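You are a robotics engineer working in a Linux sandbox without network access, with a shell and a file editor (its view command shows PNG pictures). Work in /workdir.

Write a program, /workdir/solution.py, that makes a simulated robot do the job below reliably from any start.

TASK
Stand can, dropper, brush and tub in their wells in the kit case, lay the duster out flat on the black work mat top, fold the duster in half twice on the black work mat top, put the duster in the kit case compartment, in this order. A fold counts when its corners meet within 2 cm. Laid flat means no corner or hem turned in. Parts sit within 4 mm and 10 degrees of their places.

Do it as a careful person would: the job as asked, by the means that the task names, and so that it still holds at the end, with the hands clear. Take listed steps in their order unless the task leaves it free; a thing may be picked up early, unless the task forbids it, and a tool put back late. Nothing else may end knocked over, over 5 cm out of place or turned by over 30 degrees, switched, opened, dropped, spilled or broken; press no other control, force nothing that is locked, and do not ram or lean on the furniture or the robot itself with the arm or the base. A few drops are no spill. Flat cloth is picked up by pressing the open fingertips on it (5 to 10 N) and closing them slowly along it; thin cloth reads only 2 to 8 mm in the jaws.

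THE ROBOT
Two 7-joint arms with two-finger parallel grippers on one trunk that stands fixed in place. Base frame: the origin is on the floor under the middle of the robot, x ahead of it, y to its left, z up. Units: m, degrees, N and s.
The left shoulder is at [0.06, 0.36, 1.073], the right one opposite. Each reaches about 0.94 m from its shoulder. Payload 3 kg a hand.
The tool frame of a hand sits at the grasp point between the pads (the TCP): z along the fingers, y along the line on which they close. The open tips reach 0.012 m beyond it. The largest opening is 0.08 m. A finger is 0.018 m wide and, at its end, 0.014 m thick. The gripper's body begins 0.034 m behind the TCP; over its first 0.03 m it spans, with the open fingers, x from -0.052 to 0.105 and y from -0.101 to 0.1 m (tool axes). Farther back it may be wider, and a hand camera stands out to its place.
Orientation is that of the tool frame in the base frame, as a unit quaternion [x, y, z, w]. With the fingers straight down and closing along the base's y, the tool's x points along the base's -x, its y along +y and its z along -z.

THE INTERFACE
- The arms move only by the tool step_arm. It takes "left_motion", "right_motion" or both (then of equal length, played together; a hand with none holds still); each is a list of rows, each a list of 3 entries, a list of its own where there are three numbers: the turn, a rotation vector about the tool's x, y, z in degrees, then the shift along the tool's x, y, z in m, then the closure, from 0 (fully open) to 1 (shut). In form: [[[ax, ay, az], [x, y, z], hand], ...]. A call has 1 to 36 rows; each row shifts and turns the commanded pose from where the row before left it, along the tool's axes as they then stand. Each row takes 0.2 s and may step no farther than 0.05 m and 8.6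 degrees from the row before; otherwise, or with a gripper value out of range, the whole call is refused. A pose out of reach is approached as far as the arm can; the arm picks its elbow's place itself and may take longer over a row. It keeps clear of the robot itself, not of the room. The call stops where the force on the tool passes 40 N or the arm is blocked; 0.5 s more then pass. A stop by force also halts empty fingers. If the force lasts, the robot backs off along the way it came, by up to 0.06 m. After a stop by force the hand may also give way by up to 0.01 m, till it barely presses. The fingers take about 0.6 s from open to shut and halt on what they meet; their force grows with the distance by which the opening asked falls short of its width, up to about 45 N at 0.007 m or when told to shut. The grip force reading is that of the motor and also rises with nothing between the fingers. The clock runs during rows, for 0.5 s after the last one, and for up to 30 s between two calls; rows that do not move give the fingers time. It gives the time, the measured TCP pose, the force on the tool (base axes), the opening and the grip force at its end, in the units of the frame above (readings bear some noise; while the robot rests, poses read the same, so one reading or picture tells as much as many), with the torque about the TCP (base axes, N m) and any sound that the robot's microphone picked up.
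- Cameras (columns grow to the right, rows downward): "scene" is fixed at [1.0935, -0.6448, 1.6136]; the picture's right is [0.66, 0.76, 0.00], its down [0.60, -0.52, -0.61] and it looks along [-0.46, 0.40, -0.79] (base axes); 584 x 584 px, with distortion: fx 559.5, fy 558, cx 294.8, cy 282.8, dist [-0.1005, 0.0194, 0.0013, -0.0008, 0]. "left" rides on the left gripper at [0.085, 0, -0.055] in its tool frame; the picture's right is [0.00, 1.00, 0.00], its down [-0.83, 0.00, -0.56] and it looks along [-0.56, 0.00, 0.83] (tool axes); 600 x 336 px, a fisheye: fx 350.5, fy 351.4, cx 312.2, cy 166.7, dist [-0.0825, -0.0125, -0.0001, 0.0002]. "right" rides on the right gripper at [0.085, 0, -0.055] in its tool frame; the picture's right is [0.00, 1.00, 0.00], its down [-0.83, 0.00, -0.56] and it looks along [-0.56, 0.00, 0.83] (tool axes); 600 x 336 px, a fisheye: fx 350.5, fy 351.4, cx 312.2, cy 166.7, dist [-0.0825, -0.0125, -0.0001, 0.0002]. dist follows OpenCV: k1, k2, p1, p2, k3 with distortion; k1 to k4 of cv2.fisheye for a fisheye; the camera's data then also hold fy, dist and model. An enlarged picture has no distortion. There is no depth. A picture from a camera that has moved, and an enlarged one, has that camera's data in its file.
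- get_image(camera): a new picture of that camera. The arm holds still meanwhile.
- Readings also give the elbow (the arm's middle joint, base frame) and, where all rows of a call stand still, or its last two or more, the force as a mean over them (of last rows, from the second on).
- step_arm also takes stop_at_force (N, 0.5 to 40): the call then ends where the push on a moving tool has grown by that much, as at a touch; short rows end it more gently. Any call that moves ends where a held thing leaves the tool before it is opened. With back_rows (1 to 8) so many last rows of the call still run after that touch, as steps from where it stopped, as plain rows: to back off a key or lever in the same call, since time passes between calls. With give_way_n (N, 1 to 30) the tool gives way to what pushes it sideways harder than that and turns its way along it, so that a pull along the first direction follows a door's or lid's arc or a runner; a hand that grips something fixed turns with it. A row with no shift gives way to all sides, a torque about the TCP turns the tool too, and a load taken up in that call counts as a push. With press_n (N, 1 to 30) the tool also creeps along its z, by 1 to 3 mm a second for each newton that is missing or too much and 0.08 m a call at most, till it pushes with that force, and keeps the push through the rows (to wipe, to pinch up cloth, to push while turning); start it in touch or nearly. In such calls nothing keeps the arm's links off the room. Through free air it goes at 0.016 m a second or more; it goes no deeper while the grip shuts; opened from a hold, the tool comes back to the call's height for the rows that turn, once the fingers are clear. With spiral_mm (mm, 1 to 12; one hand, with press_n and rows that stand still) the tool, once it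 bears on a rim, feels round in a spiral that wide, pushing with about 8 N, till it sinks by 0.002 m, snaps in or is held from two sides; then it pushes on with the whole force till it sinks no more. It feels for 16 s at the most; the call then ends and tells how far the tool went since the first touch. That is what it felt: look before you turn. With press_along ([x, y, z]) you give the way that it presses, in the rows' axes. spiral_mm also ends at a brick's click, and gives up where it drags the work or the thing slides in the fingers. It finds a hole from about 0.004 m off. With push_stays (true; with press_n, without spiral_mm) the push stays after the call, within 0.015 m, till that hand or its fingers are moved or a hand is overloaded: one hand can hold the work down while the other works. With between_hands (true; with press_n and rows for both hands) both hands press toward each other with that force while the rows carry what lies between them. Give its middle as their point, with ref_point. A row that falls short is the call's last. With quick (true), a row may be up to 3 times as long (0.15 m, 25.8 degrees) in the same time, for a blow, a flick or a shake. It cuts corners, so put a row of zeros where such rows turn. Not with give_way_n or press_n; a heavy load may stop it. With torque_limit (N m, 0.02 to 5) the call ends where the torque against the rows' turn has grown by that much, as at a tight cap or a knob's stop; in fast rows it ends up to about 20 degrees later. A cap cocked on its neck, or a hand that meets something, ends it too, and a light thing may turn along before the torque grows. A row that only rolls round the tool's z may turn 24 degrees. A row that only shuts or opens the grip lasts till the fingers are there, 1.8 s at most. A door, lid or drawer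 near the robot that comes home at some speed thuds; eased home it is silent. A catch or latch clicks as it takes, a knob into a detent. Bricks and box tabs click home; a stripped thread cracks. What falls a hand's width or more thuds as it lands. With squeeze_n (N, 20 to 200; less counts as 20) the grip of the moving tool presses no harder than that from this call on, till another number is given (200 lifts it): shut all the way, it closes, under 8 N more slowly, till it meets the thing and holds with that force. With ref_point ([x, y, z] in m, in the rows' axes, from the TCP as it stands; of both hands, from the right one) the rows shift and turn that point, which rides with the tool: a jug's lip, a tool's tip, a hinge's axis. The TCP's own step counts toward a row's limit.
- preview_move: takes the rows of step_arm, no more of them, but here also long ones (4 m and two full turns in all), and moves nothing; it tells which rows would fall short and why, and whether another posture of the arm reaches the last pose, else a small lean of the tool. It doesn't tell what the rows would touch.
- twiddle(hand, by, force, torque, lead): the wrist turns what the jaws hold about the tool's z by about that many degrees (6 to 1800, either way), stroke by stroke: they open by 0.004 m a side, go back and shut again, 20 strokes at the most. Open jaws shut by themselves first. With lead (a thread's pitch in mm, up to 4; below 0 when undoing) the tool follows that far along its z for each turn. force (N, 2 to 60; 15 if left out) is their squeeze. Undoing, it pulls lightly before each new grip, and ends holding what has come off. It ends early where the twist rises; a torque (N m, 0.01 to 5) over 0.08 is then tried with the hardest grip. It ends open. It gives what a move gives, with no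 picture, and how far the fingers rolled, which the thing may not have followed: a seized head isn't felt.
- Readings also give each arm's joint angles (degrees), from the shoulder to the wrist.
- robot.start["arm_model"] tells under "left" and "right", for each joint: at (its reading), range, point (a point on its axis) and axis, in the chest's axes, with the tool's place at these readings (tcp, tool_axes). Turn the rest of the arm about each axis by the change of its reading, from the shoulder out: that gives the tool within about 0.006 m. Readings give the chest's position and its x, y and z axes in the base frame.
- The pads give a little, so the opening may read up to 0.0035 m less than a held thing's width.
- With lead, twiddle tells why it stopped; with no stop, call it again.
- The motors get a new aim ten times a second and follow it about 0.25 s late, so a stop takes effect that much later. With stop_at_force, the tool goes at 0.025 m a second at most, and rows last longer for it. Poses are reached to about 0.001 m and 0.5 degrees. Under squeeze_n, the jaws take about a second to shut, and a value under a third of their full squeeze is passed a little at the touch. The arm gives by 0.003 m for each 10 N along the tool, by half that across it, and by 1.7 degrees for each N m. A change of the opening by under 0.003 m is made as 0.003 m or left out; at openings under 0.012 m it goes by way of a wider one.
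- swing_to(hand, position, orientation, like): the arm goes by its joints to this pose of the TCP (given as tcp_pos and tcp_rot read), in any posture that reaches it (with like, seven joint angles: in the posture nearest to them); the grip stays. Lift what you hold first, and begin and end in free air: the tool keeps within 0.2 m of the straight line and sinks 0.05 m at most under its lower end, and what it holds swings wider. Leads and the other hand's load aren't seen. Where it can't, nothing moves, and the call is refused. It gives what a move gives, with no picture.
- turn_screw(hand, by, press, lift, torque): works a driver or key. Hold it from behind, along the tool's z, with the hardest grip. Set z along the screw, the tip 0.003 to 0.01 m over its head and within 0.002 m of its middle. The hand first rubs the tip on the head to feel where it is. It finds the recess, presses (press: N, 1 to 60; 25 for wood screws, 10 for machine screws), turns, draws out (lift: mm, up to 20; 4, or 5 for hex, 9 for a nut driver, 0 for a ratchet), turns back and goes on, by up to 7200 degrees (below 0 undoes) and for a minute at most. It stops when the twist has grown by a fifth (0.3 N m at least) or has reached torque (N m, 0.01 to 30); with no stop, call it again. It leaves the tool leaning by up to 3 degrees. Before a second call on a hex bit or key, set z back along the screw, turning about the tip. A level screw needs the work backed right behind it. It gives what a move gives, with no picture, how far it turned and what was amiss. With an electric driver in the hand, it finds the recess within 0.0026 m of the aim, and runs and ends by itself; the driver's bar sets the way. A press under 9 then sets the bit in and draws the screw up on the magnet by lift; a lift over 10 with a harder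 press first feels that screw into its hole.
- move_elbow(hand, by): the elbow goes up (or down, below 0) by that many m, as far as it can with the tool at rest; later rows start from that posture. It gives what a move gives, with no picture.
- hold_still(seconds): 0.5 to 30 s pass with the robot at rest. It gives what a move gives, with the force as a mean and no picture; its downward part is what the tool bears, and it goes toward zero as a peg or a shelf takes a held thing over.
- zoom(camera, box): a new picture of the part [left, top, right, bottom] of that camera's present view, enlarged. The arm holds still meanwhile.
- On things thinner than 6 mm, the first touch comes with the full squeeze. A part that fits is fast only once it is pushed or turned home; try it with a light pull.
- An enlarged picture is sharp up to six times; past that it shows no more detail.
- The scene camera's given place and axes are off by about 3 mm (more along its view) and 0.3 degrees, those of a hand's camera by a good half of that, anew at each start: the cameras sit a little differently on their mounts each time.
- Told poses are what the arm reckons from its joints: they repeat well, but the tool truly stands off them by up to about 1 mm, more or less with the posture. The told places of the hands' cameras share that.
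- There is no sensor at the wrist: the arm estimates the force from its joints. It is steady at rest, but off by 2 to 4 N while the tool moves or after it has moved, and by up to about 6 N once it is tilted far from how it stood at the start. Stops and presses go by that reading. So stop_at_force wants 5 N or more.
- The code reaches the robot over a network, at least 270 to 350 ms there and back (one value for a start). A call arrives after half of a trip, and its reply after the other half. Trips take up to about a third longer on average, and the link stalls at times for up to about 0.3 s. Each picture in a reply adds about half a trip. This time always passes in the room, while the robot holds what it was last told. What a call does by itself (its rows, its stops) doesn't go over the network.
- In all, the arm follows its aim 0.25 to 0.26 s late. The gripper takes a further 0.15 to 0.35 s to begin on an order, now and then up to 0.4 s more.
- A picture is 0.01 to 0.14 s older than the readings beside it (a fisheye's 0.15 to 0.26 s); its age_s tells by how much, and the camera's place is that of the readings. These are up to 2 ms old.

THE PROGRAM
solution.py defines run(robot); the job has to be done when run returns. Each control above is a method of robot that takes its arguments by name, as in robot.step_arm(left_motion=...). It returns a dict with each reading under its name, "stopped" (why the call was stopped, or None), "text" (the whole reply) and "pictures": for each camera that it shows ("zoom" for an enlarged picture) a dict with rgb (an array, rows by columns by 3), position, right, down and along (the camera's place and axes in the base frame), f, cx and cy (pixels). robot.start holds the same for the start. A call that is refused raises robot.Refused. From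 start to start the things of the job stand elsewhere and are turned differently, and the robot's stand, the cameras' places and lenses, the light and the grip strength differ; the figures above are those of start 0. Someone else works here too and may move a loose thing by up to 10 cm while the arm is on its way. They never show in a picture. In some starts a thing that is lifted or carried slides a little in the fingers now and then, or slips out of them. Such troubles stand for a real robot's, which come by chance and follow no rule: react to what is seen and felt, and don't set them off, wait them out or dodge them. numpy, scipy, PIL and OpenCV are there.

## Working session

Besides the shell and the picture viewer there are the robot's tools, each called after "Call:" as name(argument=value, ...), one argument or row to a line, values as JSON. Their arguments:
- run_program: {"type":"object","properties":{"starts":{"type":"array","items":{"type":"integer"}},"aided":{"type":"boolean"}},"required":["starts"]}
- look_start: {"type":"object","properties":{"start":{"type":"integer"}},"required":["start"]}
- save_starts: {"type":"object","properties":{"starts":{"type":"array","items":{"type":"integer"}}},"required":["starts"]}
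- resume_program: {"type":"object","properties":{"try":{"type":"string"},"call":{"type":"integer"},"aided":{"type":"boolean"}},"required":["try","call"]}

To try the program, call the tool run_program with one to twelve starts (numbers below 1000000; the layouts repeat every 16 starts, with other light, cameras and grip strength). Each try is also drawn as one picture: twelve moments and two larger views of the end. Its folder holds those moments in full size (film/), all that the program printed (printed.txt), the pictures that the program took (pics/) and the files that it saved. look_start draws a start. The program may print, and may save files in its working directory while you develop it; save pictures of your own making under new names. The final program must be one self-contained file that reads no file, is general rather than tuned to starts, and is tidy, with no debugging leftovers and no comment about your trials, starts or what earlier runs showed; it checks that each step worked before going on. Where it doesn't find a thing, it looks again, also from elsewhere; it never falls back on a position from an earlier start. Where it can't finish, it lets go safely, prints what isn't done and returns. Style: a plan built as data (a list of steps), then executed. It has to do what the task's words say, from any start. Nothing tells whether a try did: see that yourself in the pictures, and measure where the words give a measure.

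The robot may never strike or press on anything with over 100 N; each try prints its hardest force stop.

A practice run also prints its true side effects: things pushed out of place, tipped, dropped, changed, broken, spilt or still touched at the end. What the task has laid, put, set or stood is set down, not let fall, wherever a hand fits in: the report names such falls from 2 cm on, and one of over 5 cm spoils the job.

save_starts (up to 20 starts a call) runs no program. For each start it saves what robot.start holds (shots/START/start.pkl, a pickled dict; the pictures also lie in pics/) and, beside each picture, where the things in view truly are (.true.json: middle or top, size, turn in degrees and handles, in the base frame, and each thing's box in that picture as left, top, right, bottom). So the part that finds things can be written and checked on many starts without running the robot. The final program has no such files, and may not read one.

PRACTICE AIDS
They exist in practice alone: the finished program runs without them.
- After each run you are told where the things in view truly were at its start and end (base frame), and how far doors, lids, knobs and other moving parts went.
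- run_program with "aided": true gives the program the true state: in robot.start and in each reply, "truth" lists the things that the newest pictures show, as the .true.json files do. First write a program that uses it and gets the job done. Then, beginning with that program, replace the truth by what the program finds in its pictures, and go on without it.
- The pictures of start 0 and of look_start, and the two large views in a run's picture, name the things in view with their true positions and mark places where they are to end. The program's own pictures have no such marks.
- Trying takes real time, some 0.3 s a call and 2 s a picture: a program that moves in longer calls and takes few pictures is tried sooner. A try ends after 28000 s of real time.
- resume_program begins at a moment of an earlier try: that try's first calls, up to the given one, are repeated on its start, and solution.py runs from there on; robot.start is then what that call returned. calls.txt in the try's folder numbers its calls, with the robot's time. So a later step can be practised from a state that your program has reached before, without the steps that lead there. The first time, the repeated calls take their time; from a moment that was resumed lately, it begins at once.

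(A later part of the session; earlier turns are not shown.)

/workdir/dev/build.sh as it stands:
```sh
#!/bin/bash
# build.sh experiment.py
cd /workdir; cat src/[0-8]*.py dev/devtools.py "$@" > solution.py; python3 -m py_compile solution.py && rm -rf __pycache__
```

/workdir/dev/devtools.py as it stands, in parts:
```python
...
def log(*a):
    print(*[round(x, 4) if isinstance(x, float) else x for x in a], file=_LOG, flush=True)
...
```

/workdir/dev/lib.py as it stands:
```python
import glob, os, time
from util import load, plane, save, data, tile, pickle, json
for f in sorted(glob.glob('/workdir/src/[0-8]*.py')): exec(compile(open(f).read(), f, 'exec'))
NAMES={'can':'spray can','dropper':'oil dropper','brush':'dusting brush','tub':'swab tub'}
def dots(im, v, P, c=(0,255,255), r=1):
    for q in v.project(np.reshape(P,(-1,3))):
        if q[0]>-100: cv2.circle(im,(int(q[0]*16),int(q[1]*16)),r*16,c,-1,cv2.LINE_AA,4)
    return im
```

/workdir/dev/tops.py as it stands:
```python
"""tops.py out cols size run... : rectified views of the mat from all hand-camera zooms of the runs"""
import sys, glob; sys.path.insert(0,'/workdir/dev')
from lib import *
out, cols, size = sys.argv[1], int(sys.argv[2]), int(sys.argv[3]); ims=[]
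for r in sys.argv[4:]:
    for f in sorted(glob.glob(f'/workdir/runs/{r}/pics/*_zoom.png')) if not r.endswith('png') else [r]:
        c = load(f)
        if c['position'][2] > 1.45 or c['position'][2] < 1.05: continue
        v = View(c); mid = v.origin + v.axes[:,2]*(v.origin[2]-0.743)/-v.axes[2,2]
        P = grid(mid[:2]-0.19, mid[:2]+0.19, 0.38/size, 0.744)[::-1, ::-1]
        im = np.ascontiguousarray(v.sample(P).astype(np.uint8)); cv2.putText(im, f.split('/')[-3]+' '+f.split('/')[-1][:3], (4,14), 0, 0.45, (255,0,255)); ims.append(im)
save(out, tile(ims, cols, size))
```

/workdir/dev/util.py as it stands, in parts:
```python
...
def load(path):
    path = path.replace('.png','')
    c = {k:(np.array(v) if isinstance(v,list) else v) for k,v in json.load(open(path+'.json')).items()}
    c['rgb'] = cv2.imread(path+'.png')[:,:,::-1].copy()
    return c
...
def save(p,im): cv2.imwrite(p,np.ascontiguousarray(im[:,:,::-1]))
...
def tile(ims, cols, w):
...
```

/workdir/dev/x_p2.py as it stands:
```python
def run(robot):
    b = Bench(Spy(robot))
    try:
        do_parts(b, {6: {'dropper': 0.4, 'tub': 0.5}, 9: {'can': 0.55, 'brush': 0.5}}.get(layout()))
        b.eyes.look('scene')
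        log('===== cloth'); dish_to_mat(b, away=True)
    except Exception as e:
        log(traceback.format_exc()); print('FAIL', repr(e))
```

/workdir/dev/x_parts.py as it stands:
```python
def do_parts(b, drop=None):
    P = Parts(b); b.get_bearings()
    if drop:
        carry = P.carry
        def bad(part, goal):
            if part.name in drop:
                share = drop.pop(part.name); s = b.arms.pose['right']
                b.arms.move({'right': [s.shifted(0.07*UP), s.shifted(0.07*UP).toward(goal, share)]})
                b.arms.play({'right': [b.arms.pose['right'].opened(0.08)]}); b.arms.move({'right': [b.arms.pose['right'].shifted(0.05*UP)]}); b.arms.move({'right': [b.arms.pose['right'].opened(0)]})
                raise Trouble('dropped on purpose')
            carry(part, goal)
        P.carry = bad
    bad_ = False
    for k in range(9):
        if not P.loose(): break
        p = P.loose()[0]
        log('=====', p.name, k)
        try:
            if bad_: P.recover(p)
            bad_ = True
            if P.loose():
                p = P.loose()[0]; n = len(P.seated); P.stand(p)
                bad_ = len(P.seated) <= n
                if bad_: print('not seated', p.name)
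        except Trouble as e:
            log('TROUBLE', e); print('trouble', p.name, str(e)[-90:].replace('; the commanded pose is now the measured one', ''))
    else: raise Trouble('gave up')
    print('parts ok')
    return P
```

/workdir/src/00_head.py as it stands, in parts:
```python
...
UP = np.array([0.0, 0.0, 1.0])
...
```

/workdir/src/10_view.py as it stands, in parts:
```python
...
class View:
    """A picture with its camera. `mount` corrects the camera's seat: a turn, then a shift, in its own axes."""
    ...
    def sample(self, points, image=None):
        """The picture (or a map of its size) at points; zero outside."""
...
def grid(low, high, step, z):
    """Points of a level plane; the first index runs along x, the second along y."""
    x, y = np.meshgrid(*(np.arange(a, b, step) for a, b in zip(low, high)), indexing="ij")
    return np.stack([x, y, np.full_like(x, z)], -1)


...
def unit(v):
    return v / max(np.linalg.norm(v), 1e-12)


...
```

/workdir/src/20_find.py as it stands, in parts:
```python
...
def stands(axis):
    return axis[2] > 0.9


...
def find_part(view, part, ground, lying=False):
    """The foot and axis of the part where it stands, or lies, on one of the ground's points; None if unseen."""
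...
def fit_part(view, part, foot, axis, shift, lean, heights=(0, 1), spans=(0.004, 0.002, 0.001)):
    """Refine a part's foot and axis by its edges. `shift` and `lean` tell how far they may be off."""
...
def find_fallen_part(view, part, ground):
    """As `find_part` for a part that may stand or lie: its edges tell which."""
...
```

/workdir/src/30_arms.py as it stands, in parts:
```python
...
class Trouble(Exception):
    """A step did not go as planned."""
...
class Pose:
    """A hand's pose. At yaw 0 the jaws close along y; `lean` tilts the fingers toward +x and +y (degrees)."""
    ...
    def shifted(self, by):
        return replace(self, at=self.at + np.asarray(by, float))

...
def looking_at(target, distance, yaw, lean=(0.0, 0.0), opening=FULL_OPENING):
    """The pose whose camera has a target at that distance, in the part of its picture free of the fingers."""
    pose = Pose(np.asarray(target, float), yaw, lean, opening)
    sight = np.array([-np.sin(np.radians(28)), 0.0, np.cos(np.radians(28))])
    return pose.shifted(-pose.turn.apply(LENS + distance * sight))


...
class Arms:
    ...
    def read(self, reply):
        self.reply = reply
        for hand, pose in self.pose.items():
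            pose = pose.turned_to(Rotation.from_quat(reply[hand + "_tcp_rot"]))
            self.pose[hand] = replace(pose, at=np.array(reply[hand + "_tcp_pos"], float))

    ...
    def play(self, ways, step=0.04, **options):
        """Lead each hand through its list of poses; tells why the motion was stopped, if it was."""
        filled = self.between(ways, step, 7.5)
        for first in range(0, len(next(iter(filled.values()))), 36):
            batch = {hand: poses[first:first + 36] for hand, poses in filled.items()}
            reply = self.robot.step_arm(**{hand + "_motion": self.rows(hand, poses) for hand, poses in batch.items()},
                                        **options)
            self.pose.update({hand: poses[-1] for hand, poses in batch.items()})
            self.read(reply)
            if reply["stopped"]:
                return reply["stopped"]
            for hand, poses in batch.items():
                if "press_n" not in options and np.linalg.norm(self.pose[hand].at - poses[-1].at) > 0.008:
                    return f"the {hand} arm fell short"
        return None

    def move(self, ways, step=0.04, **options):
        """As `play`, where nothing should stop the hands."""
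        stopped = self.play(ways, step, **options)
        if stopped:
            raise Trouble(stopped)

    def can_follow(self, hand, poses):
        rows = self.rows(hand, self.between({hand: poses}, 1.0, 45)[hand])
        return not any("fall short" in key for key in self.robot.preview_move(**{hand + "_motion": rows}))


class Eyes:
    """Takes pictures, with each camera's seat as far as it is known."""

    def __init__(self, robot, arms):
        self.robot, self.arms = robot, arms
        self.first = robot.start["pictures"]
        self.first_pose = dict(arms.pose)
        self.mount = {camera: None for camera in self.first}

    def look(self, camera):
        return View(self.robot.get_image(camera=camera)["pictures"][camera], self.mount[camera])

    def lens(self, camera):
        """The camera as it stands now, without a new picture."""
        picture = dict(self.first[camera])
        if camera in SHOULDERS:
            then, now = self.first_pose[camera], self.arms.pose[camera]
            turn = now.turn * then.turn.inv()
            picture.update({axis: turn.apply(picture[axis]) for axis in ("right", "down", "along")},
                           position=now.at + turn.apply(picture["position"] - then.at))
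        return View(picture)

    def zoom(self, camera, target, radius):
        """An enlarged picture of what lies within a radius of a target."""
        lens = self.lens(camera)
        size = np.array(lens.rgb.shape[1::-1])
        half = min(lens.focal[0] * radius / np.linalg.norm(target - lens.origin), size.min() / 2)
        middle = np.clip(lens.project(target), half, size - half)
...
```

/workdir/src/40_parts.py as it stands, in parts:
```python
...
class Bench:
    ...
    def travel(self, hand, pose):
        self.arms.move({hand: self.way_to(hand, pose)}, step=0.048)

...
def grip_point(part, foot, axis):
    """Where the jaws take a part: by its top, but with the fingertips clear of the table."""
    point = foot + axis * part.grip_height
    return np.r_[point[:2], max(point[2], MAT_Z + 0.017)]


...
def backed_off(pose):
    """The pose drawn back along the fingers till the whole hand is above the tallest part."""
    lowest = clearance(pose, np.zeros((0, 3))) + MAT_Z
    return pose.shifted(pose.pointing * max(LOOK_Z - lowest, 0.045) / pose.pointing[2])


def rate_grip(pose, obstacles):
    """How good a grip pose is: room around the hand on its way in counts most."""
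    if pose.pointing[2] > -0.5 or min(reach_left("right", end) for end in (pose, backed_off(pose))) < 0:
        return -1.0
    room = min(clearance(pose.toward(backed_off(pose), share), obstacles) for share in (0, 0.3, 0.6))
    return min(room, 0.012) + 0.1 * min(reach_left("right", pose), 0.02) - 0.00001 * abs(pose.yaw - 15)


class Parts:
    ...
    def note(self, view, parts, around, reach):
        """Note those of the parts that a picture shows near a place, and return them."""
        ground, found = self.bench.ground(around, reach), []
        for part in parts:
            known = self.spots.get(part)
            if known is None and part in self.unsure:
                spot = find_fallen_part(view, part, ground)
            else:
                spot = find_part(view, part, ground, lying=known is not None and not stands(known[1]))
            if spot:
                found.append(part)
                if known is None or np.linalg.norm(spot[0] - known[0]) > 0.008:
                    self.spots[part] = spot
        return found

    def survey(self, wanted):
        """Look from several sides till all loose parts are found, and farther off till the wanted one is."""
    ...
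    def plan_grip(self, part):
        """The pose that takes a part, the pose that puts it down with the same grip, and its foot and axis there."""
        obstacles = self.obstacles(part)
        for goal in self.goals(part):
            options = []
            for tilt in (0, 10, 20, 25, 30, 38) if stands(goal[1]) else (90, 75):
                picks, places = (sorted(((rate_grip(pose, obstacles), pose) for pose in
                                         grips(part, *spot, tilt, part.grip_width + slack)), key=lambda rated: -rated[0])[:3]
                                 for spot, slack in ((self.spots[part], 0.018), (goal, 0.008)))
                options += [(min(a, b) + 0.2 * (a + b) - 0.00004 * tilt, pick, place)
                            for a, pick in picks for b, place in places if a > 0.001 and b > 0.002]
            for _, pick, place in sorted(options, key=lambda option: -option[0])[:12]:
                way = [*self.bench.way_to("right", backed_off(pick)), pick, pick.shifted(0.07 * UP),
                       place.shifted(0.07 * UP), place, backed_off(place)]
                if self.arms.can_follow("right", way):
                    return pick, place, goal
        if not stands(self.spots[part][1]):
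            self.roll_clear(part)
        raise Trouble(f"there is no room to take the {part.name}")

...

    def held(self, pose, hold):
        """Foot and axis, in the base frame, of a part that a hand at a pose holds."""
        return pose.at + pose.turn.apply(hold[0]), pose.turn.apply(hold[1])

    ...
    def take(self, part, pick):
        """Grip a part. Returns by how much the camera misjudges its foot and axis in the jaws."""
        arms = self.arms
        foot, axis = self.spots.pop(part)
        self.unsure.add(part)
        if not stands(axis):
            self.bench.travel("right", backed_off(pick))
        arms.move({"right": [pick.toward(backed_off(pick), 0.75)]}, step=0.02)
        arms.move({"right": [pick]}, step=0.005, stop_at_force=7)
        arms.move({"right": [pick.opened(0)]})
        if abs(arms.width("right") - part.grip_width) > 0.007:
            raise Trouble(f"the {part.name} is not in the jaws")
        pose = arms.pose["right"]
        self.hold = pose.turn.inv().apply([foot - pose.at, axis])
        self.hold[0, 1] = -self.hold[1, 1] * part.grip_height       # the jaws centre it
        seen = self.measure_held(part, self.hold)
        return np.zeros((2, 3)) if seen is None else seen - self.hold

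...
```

```bash
cd /workdir; for s in 6 9; do sed 's/the commanded pose is now the measured one//; s/real=[0-9]* //' runs/024_start$s/log.txt | grep -v "zoom cam\|get_image\|fit_wells\|follow\|fills\|sits" | grep -B9 -m1 "TROUBLE.* N " | cut -c1-220; echo; done
```

```text
#51 t=86.9 r13   | r [0.7488, -0.1805, 1.0539] F[0.6, -0.3, -1.8] w0.0801 g0.1
    find_part dropper
    find_part dropper [ 0.7238 -0.4363  0.7542] [ 0.309  -0.9511  0.    ]
    fit_part dropper [ 0.7215 -0.4366  0.755 ] [ 20.9 -53.3] 0.96 err [ 0.   1.  -0.6] tilt 90
    fit_part dropper [ 0.7214 -0.4366  0.7551] [ 21.  -53.3] 0.95 err [ 0.   1.  -0.5] tilt 90
    find_part brush [ 0.5612 -0.3748  0.74  ] [0. 0. 1.]
    find_part tub [ 0.7666 -0.3503  0.74  ] [0. 0. 1.]
#53 t=91.2 r10 STOP row 10 (right hand): the force on the tool passed its limit at 40 N (the readings are from after the stop);   | r [0.74, -0.4585, 0.8176] F[0.7, -0.3, 2.4] w0.0099 g0.2
    extra {'stops so far': '1, the hardest at 40 N'}
TROUBLE stopped in row 10 (right hand): the force on the tool passed its limit at 40 N (the readings are from after the stop); 

#130 t=229.7 r13   | r [0.7479, -0.2331, 1.0555] F[-0.9, 0.6, 1.7] w0.0797 g0.0
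    find_part brush
    find_part brush [ 0.7358 -0.4731  0.7585] [ 0.0349 -0.9994  0.    ]
    fit_part brush [ 0.7378 -0.4748  0.7539] [ -0.7 -57.2] 0.74 err [ -2.7 -30.7 -32.5] tilt 0
    fit_part brush [ 0.738  -0.4751  0.7536] [ -0.8 -57.2] 0.72 err [ -2.7 -31.  -32.6] tilt 0
    find_part tub
    find_part tub [ 0.9161 -0.4108  0.74  ] [0. 0. 1.]
#133 t=238.5 r27 STOP row 27 (right hand): the force on the tool passed its limit at 40 N (the readings are from after the stop);   | r [0.7474, -0.5062, 0.8462] F[-0.8, 0.3, 6.0] w0.0002 g0.3
    extra {'stops so far': '1, the hardest at 40 N'}
TROUBLE stopped in row 27 (right hand): the force on the tool passed its limit at 40 N (the readings are from after the stop); 
```

```bash
cd /workdir; python3 - <<'E'
p='src/40_parts.py'; s=open(p).read()
old=s[s.index('        if not stands(self.spots[part][1]):\n            self.roll_clear'):s.index('    def held(')]
new='''        return None

    def roll_clear(self, part):
        """Roll a lying part, under the shut fingertips, toward the side where it has more room."""
        obstacles = self.obstacles(part)
        foot, axis = self.spots.pop(part)
        middle, across = foot + axis * part.height * 0.35, unit(np.cross(UP, axis))
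        side = max((across, -across), key=lambda way: cKDTree(obstacles).query(middle + 0.035 * way)[0])

        def rating(pose):
            return min(rate_grip(pose.shifted(way * side), obstacles) for way in (0, 0.036))

        pose = max((Pose(middle + (part.radius + 0.012) * UP - 0.008 * side, yaw) for yaw in range(-130, 200, 10)), key=rating)
        if rating(pose) < 0.003:
            raise Trouble(f"there is no room to roll the {part.name}")
        self.bench.travel("right", backed_off(pose))
        self.arms.move({"right": [pose.shifted(0.008 * UP)]}, step=0.005, stop_at_force=7)
        self.arms.play({"right": [pose.shifted(-0.004 * UP)]}, step=0.002, stop_at_force=5)
        self.arms.play({"right": [self.arms.pose["right"].shifted(0.036 * side)]}, step=0.003, press_n=5)

    def look_at_lying(self, part):
        """Measure a part that seems to lie from close by, and from another side."""
        foot, axis = self.spots.pop(part)
        middle = foot + axis * part.height / 2
        self.bench.travel("right", looking_at(middle, 0.3, 0 if abs(axis[0]) < 0.7 else 70))
        self.note(self.eyes.zoom("right", middle, 0.1), [part], middle, 0.1)

    def look_from_grip(self, part, pick):
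        """Measure a standing part from before its grip; returns the grip, or None if things are not as planned."""
        self.bench.travel("right", backed_off(pick))
        before = dict(self.spots)
        if part in self.note(self.eyes.look("right"), list(before), pick.at, 0.16):
            foot, axis = self.spots[part]
            view = self.eyes.zoom("right", foot + axis * part.height / 2, 0.65 * part.height)
            for shift, lean in ((0.01, 0.01), (0.003, 0.05)):
                foot, axis, quality = fit_part(view, part, foot, axis, (shift, shift, 0.0005), lean)
            if quality > 0.5:
                self.spots[part] = (foot, axis)
                pick = replace(pick, at=grip_point(part, foot, axis))
                undisturbed = all(self.spots[other] is spot for other, spot in before.items() if other is not part)
                roomy = undisturbed or rate_grip(pick, self.obstacles(part)) > 0.004
                return pick if roomy and np.linalg.norm(foot - before[part][0]) < 0.012 else None
            self.unsure.add(part)
        del self.spots[part]
        return None

    def line_up(self, part):
        """Find a part and bring the hand before it; returns what `plan_grip` does."""
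        for _ in range(5):
            if part not in self.spots:
                self.survey(part)
            if not stands(self.spots[part][1]):
                self.look_at_lying(part)
            if part not in self.spots:
                continue
            plan = self.plan_grip(part)
            if stands(self.spots[part][1]):
                if plan is None:
                    del self.spots[part]
                    raise Trouble(f"there is no room to take the {part.name}")
                pick = self.look_from_grip(part, plan[0])
                if pick:
                    return pick, *plan[1:]
            elif plan:
                self.bench.travel("right", backed_off(plan[0]))
                return plan
            else:
                self.roll_clear(part)
        raise Trouble(f"the {part.name} cannot be made out")

'''
s=s.replace(old,new)
s=s.replace('''        if not stands(axis):
            self.bench.travel("right", backed_off(pick))
        arms.move''','''        arms.move''')
s=s.replace('''"""The pose that takes a part, the pose that puts it down with the same grip, and its foot and axis there."""''','''"""The pose that takes a part, the one that puts it down with that grip, and its foot and axis there; or None."""''')
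s=s.replace('''            if known is None and part in self.unsure:
                spot = find_fallen_part(view, part, ground)
            else:
                spot = find_part(view, part, ground, lying=known is not None and not stands(known[1]))
''','''            spot = (find_fallen_part if known is None and part in self.unsure else find_part)(view, part, ground)
''')
open(p,'w').write(s)
E
bash dev/build.sh dev/xlib.py dev/x_parts.py dev/x_p2.py; grep -n "" runs/024_start9/calls.txt | tail -22 | cut -c1-100 | head -8;  grep -n "" runs/020_start4/calls.txt | tail -3 | cut -c1-100; for r in 020_start4 020_start8 024_start9; do tail -1 runs/$r/calls.txt | cut -c1-80; done
```

```text
172:172 304.6 s zoom
173:173 305.2 s get_image
174:174 306.5 s step_arm
175:175 307.7 s step_arm
176:176 310.2 s step_arm
177:177 312.8 s step_arm
178:178 314.3 s step_arm
179:179 316.3 s step_arm
91:91 158.9 s step_arm
92:92 163.3 s step_arm
93:93 163.6 s zoom
93 163.6 s zoom
103 183.3 s zoom
193 354.3 s zoom
```

```bash
cd /workdir; python3 dev/tops.py /tmp/a.png 4 400 019_start4 019_start8; ls runs/020_start4/pics | grep png | tail -5
```

```text
091_right.png
100_zoom.png
102_scene.png
104_left.png
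116_zoom.png
```

View /tmp/a.png

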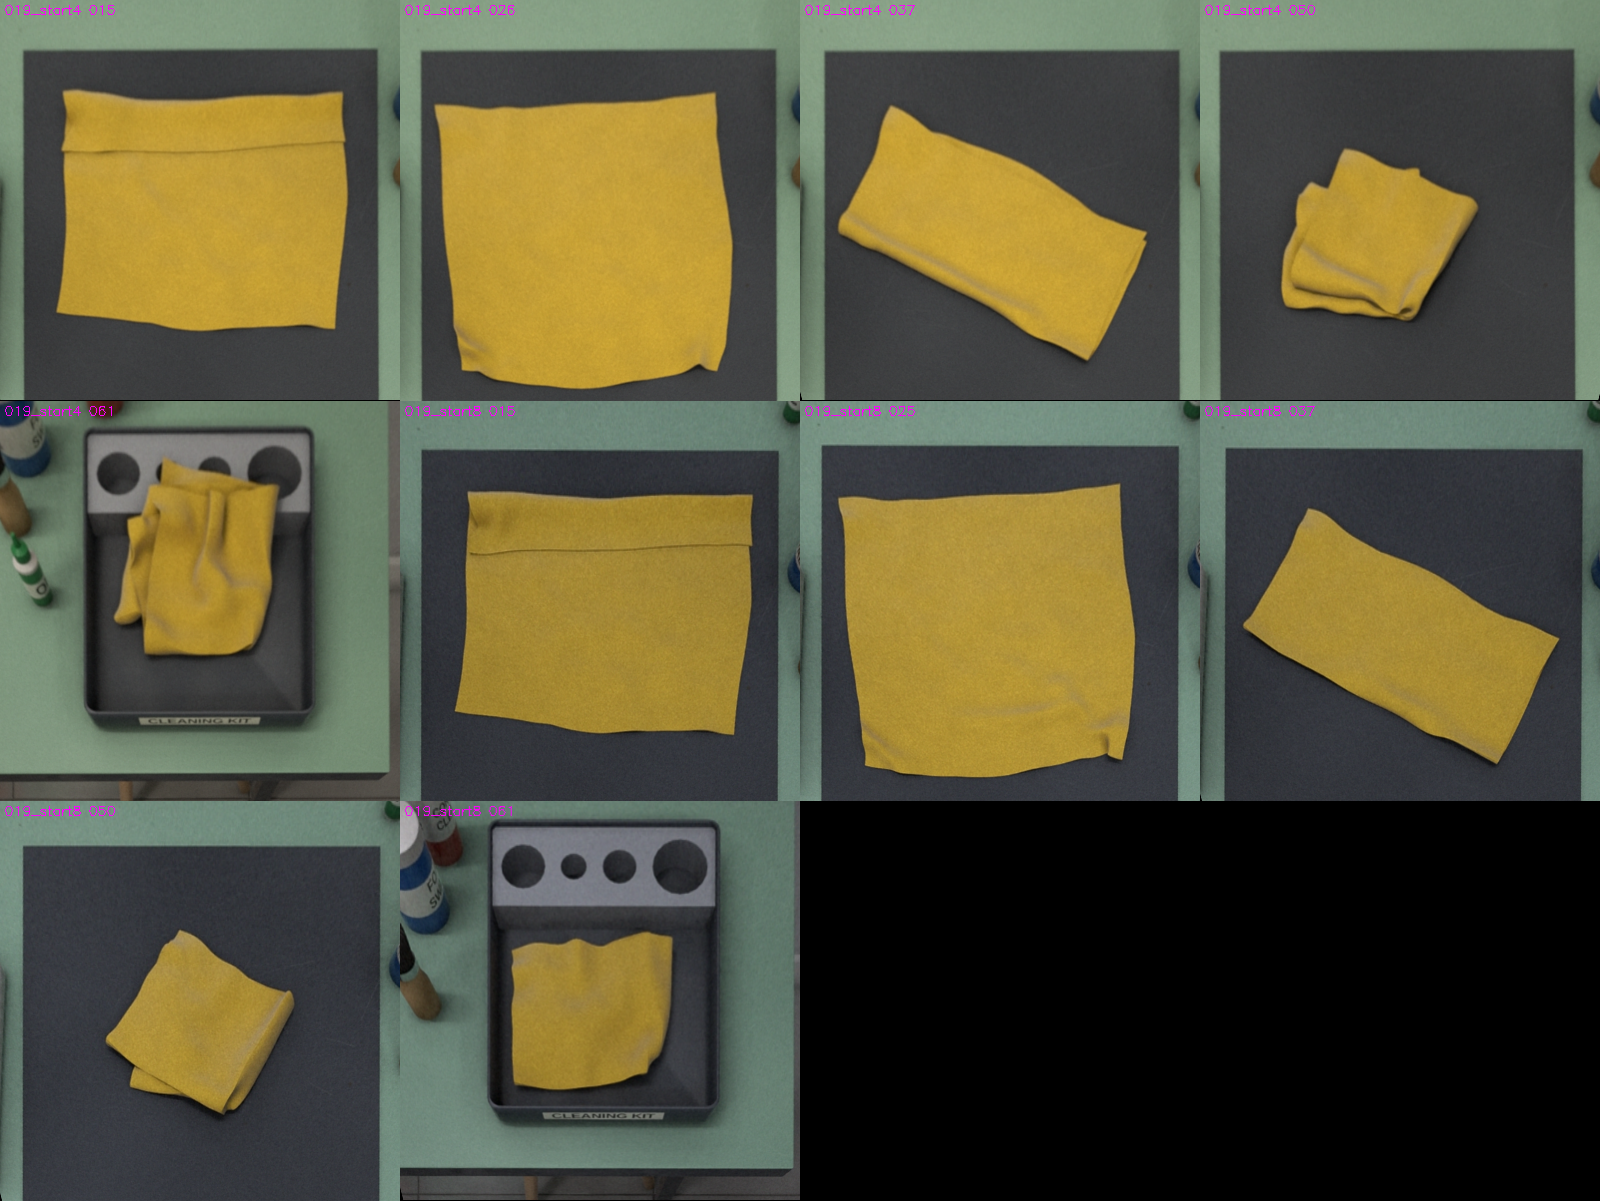

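```bash
cd /workdir; cat > dev/t_dish.py <<'E'
from lib import *
ims=[]
for r in ('020_start4','020_start8','024_start9','020_start17'):
    f=sorted(glob.glob(f'/workdir/runs/{r}/pics/*_left.png'))[-1]; v=View(load(f))
    L=[l for l in open(f'/workdir/runs/{r}/log.txt') if 'DUSTER dish' in l][0]; C=np.array(eval(L[L.index('[['):L.index(']]')+2]))
    m=C.mean(0); P=grid(m[:2]-0.15,m[:2]+0.15,0.3/400,0.746)[::-1,::-1]; im=np.ascontiguousarray(v.sample(P).astype(np.uint8))
    for c in C: cv2.circle(im,(int((m[1]+0.15-c[1])/0.3*400),int((m[0]+0.15-c[0])/0.3*400)),3,(255,0,255),1)
    ims.append(im); print(v.origin)
save('/tmp/a.png',tile(ims,4,400))
E
cd dev; python3 t_dish.py
```

```text
[0.6005 0.2926 1.0224]
[0.6023 0.288  1.0224]
[0.6018 0.2539 1.0218]
[0.6614 0.2753 1.0223]
```

View /tmp/a.png

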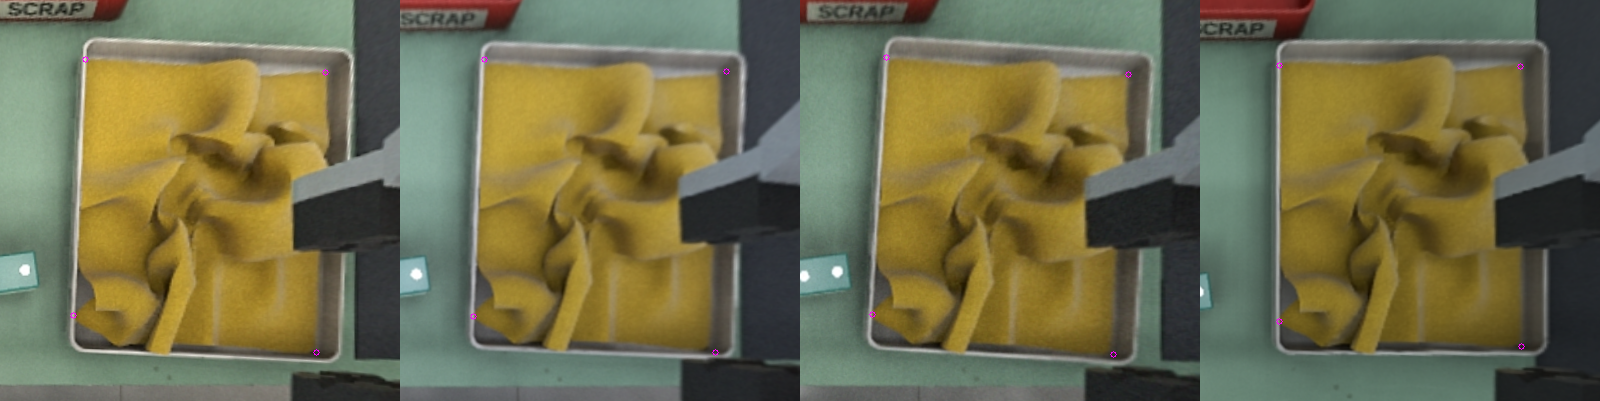

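```bash
cd /workdir; ls; ls src dev runs | head -150; wc -l src/* dev/*.py
```

```text
dev
pics
runs
shots
solution.py
src
start0
dev:
base.py
build.sh
devtools.py
lib.py
mock.py
mont.py
show.sh
t_col.py
t_dish.py
t_fall.py
t_find.py
t_hand.py
t_plan.py
t_plan2.py
t_prof.py
t_rings.py
t_wells.py
tops.py
util.py
x_c1.py
x_c2.py
x_c3.py
x_c4.py
x_c5.py
x_c6.py
x_m1.py
x_m2.py
x_p2.py
x_parts.py
xlib.py

runs:
002_start0
003_start2
004_start13
005_start13
006_start4
006_start8
007_start0
007_start1
007_start10
007_start12
007_start14
007_start6
007_start7
007_start9
008_start1
008_start12
008_start14
008_start3
008_start6
008_start9
009_start14
010_start11
010_start2
010_start3
010_start5
010_start7
010_start8
011_start20
011_start24
011_start4
011_start8
012_start11
012_start13
012_start5
012_start8
014_start20
014_start24
014_start4
014_start8
015_start20
015_start24
015_start4
015_start8
016_start20
016_start24
016_start4
016_start8
017_start8
018_start8
019_start20
019_start24
019_start4
019_start8
020_start13
020_start17
020_start4
020_start8
021_start13
021_start2
021_start6
021_start8
022_start13
022_start2
022_start6
022_start8
023_start6
023_start9
024_start6
024_start9

src:
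00_head.py
10_view.py
20_find.py
30_arms.py
40_parts.py
    70 src/00_head.py
    66 src/10_view.py
   287 src/20_find.py
   206 src/30_arms.py
   397 src/40_parts.py
   127 dev/base.py
    56 dev/devtools.py
     8 dev/lib.py
    28 dev/mock.py
    13 dev/mont.py
    41 dev/t_col.py
     9 dev/t_dish.py
    11 dev/t_fall.py
    25 dev/t_find.py
    16 dev/t_hand.py
    22 dev/t_plan.py
    16 dev/t_plan2.py
    19 dev/t_prof.py
    35 dev/t_rings.py
    37 dev/t_wells.py
    12 dev/tops.py
    32 dev/util.py
    69 dev/x_c1.py
    26 dev/x_c2.py
    76 dev/x_c3.py
    73 dev/x_c4.py
    42 dev/x_c5.py
    80 dev/x_c6.py
    26 dev/x_m1.py
    11 dev/x_m2.py
     8 dev/x_p2.py
    29 dev/x_parts.py
   134 dev/xlib.py
  2107 total
```

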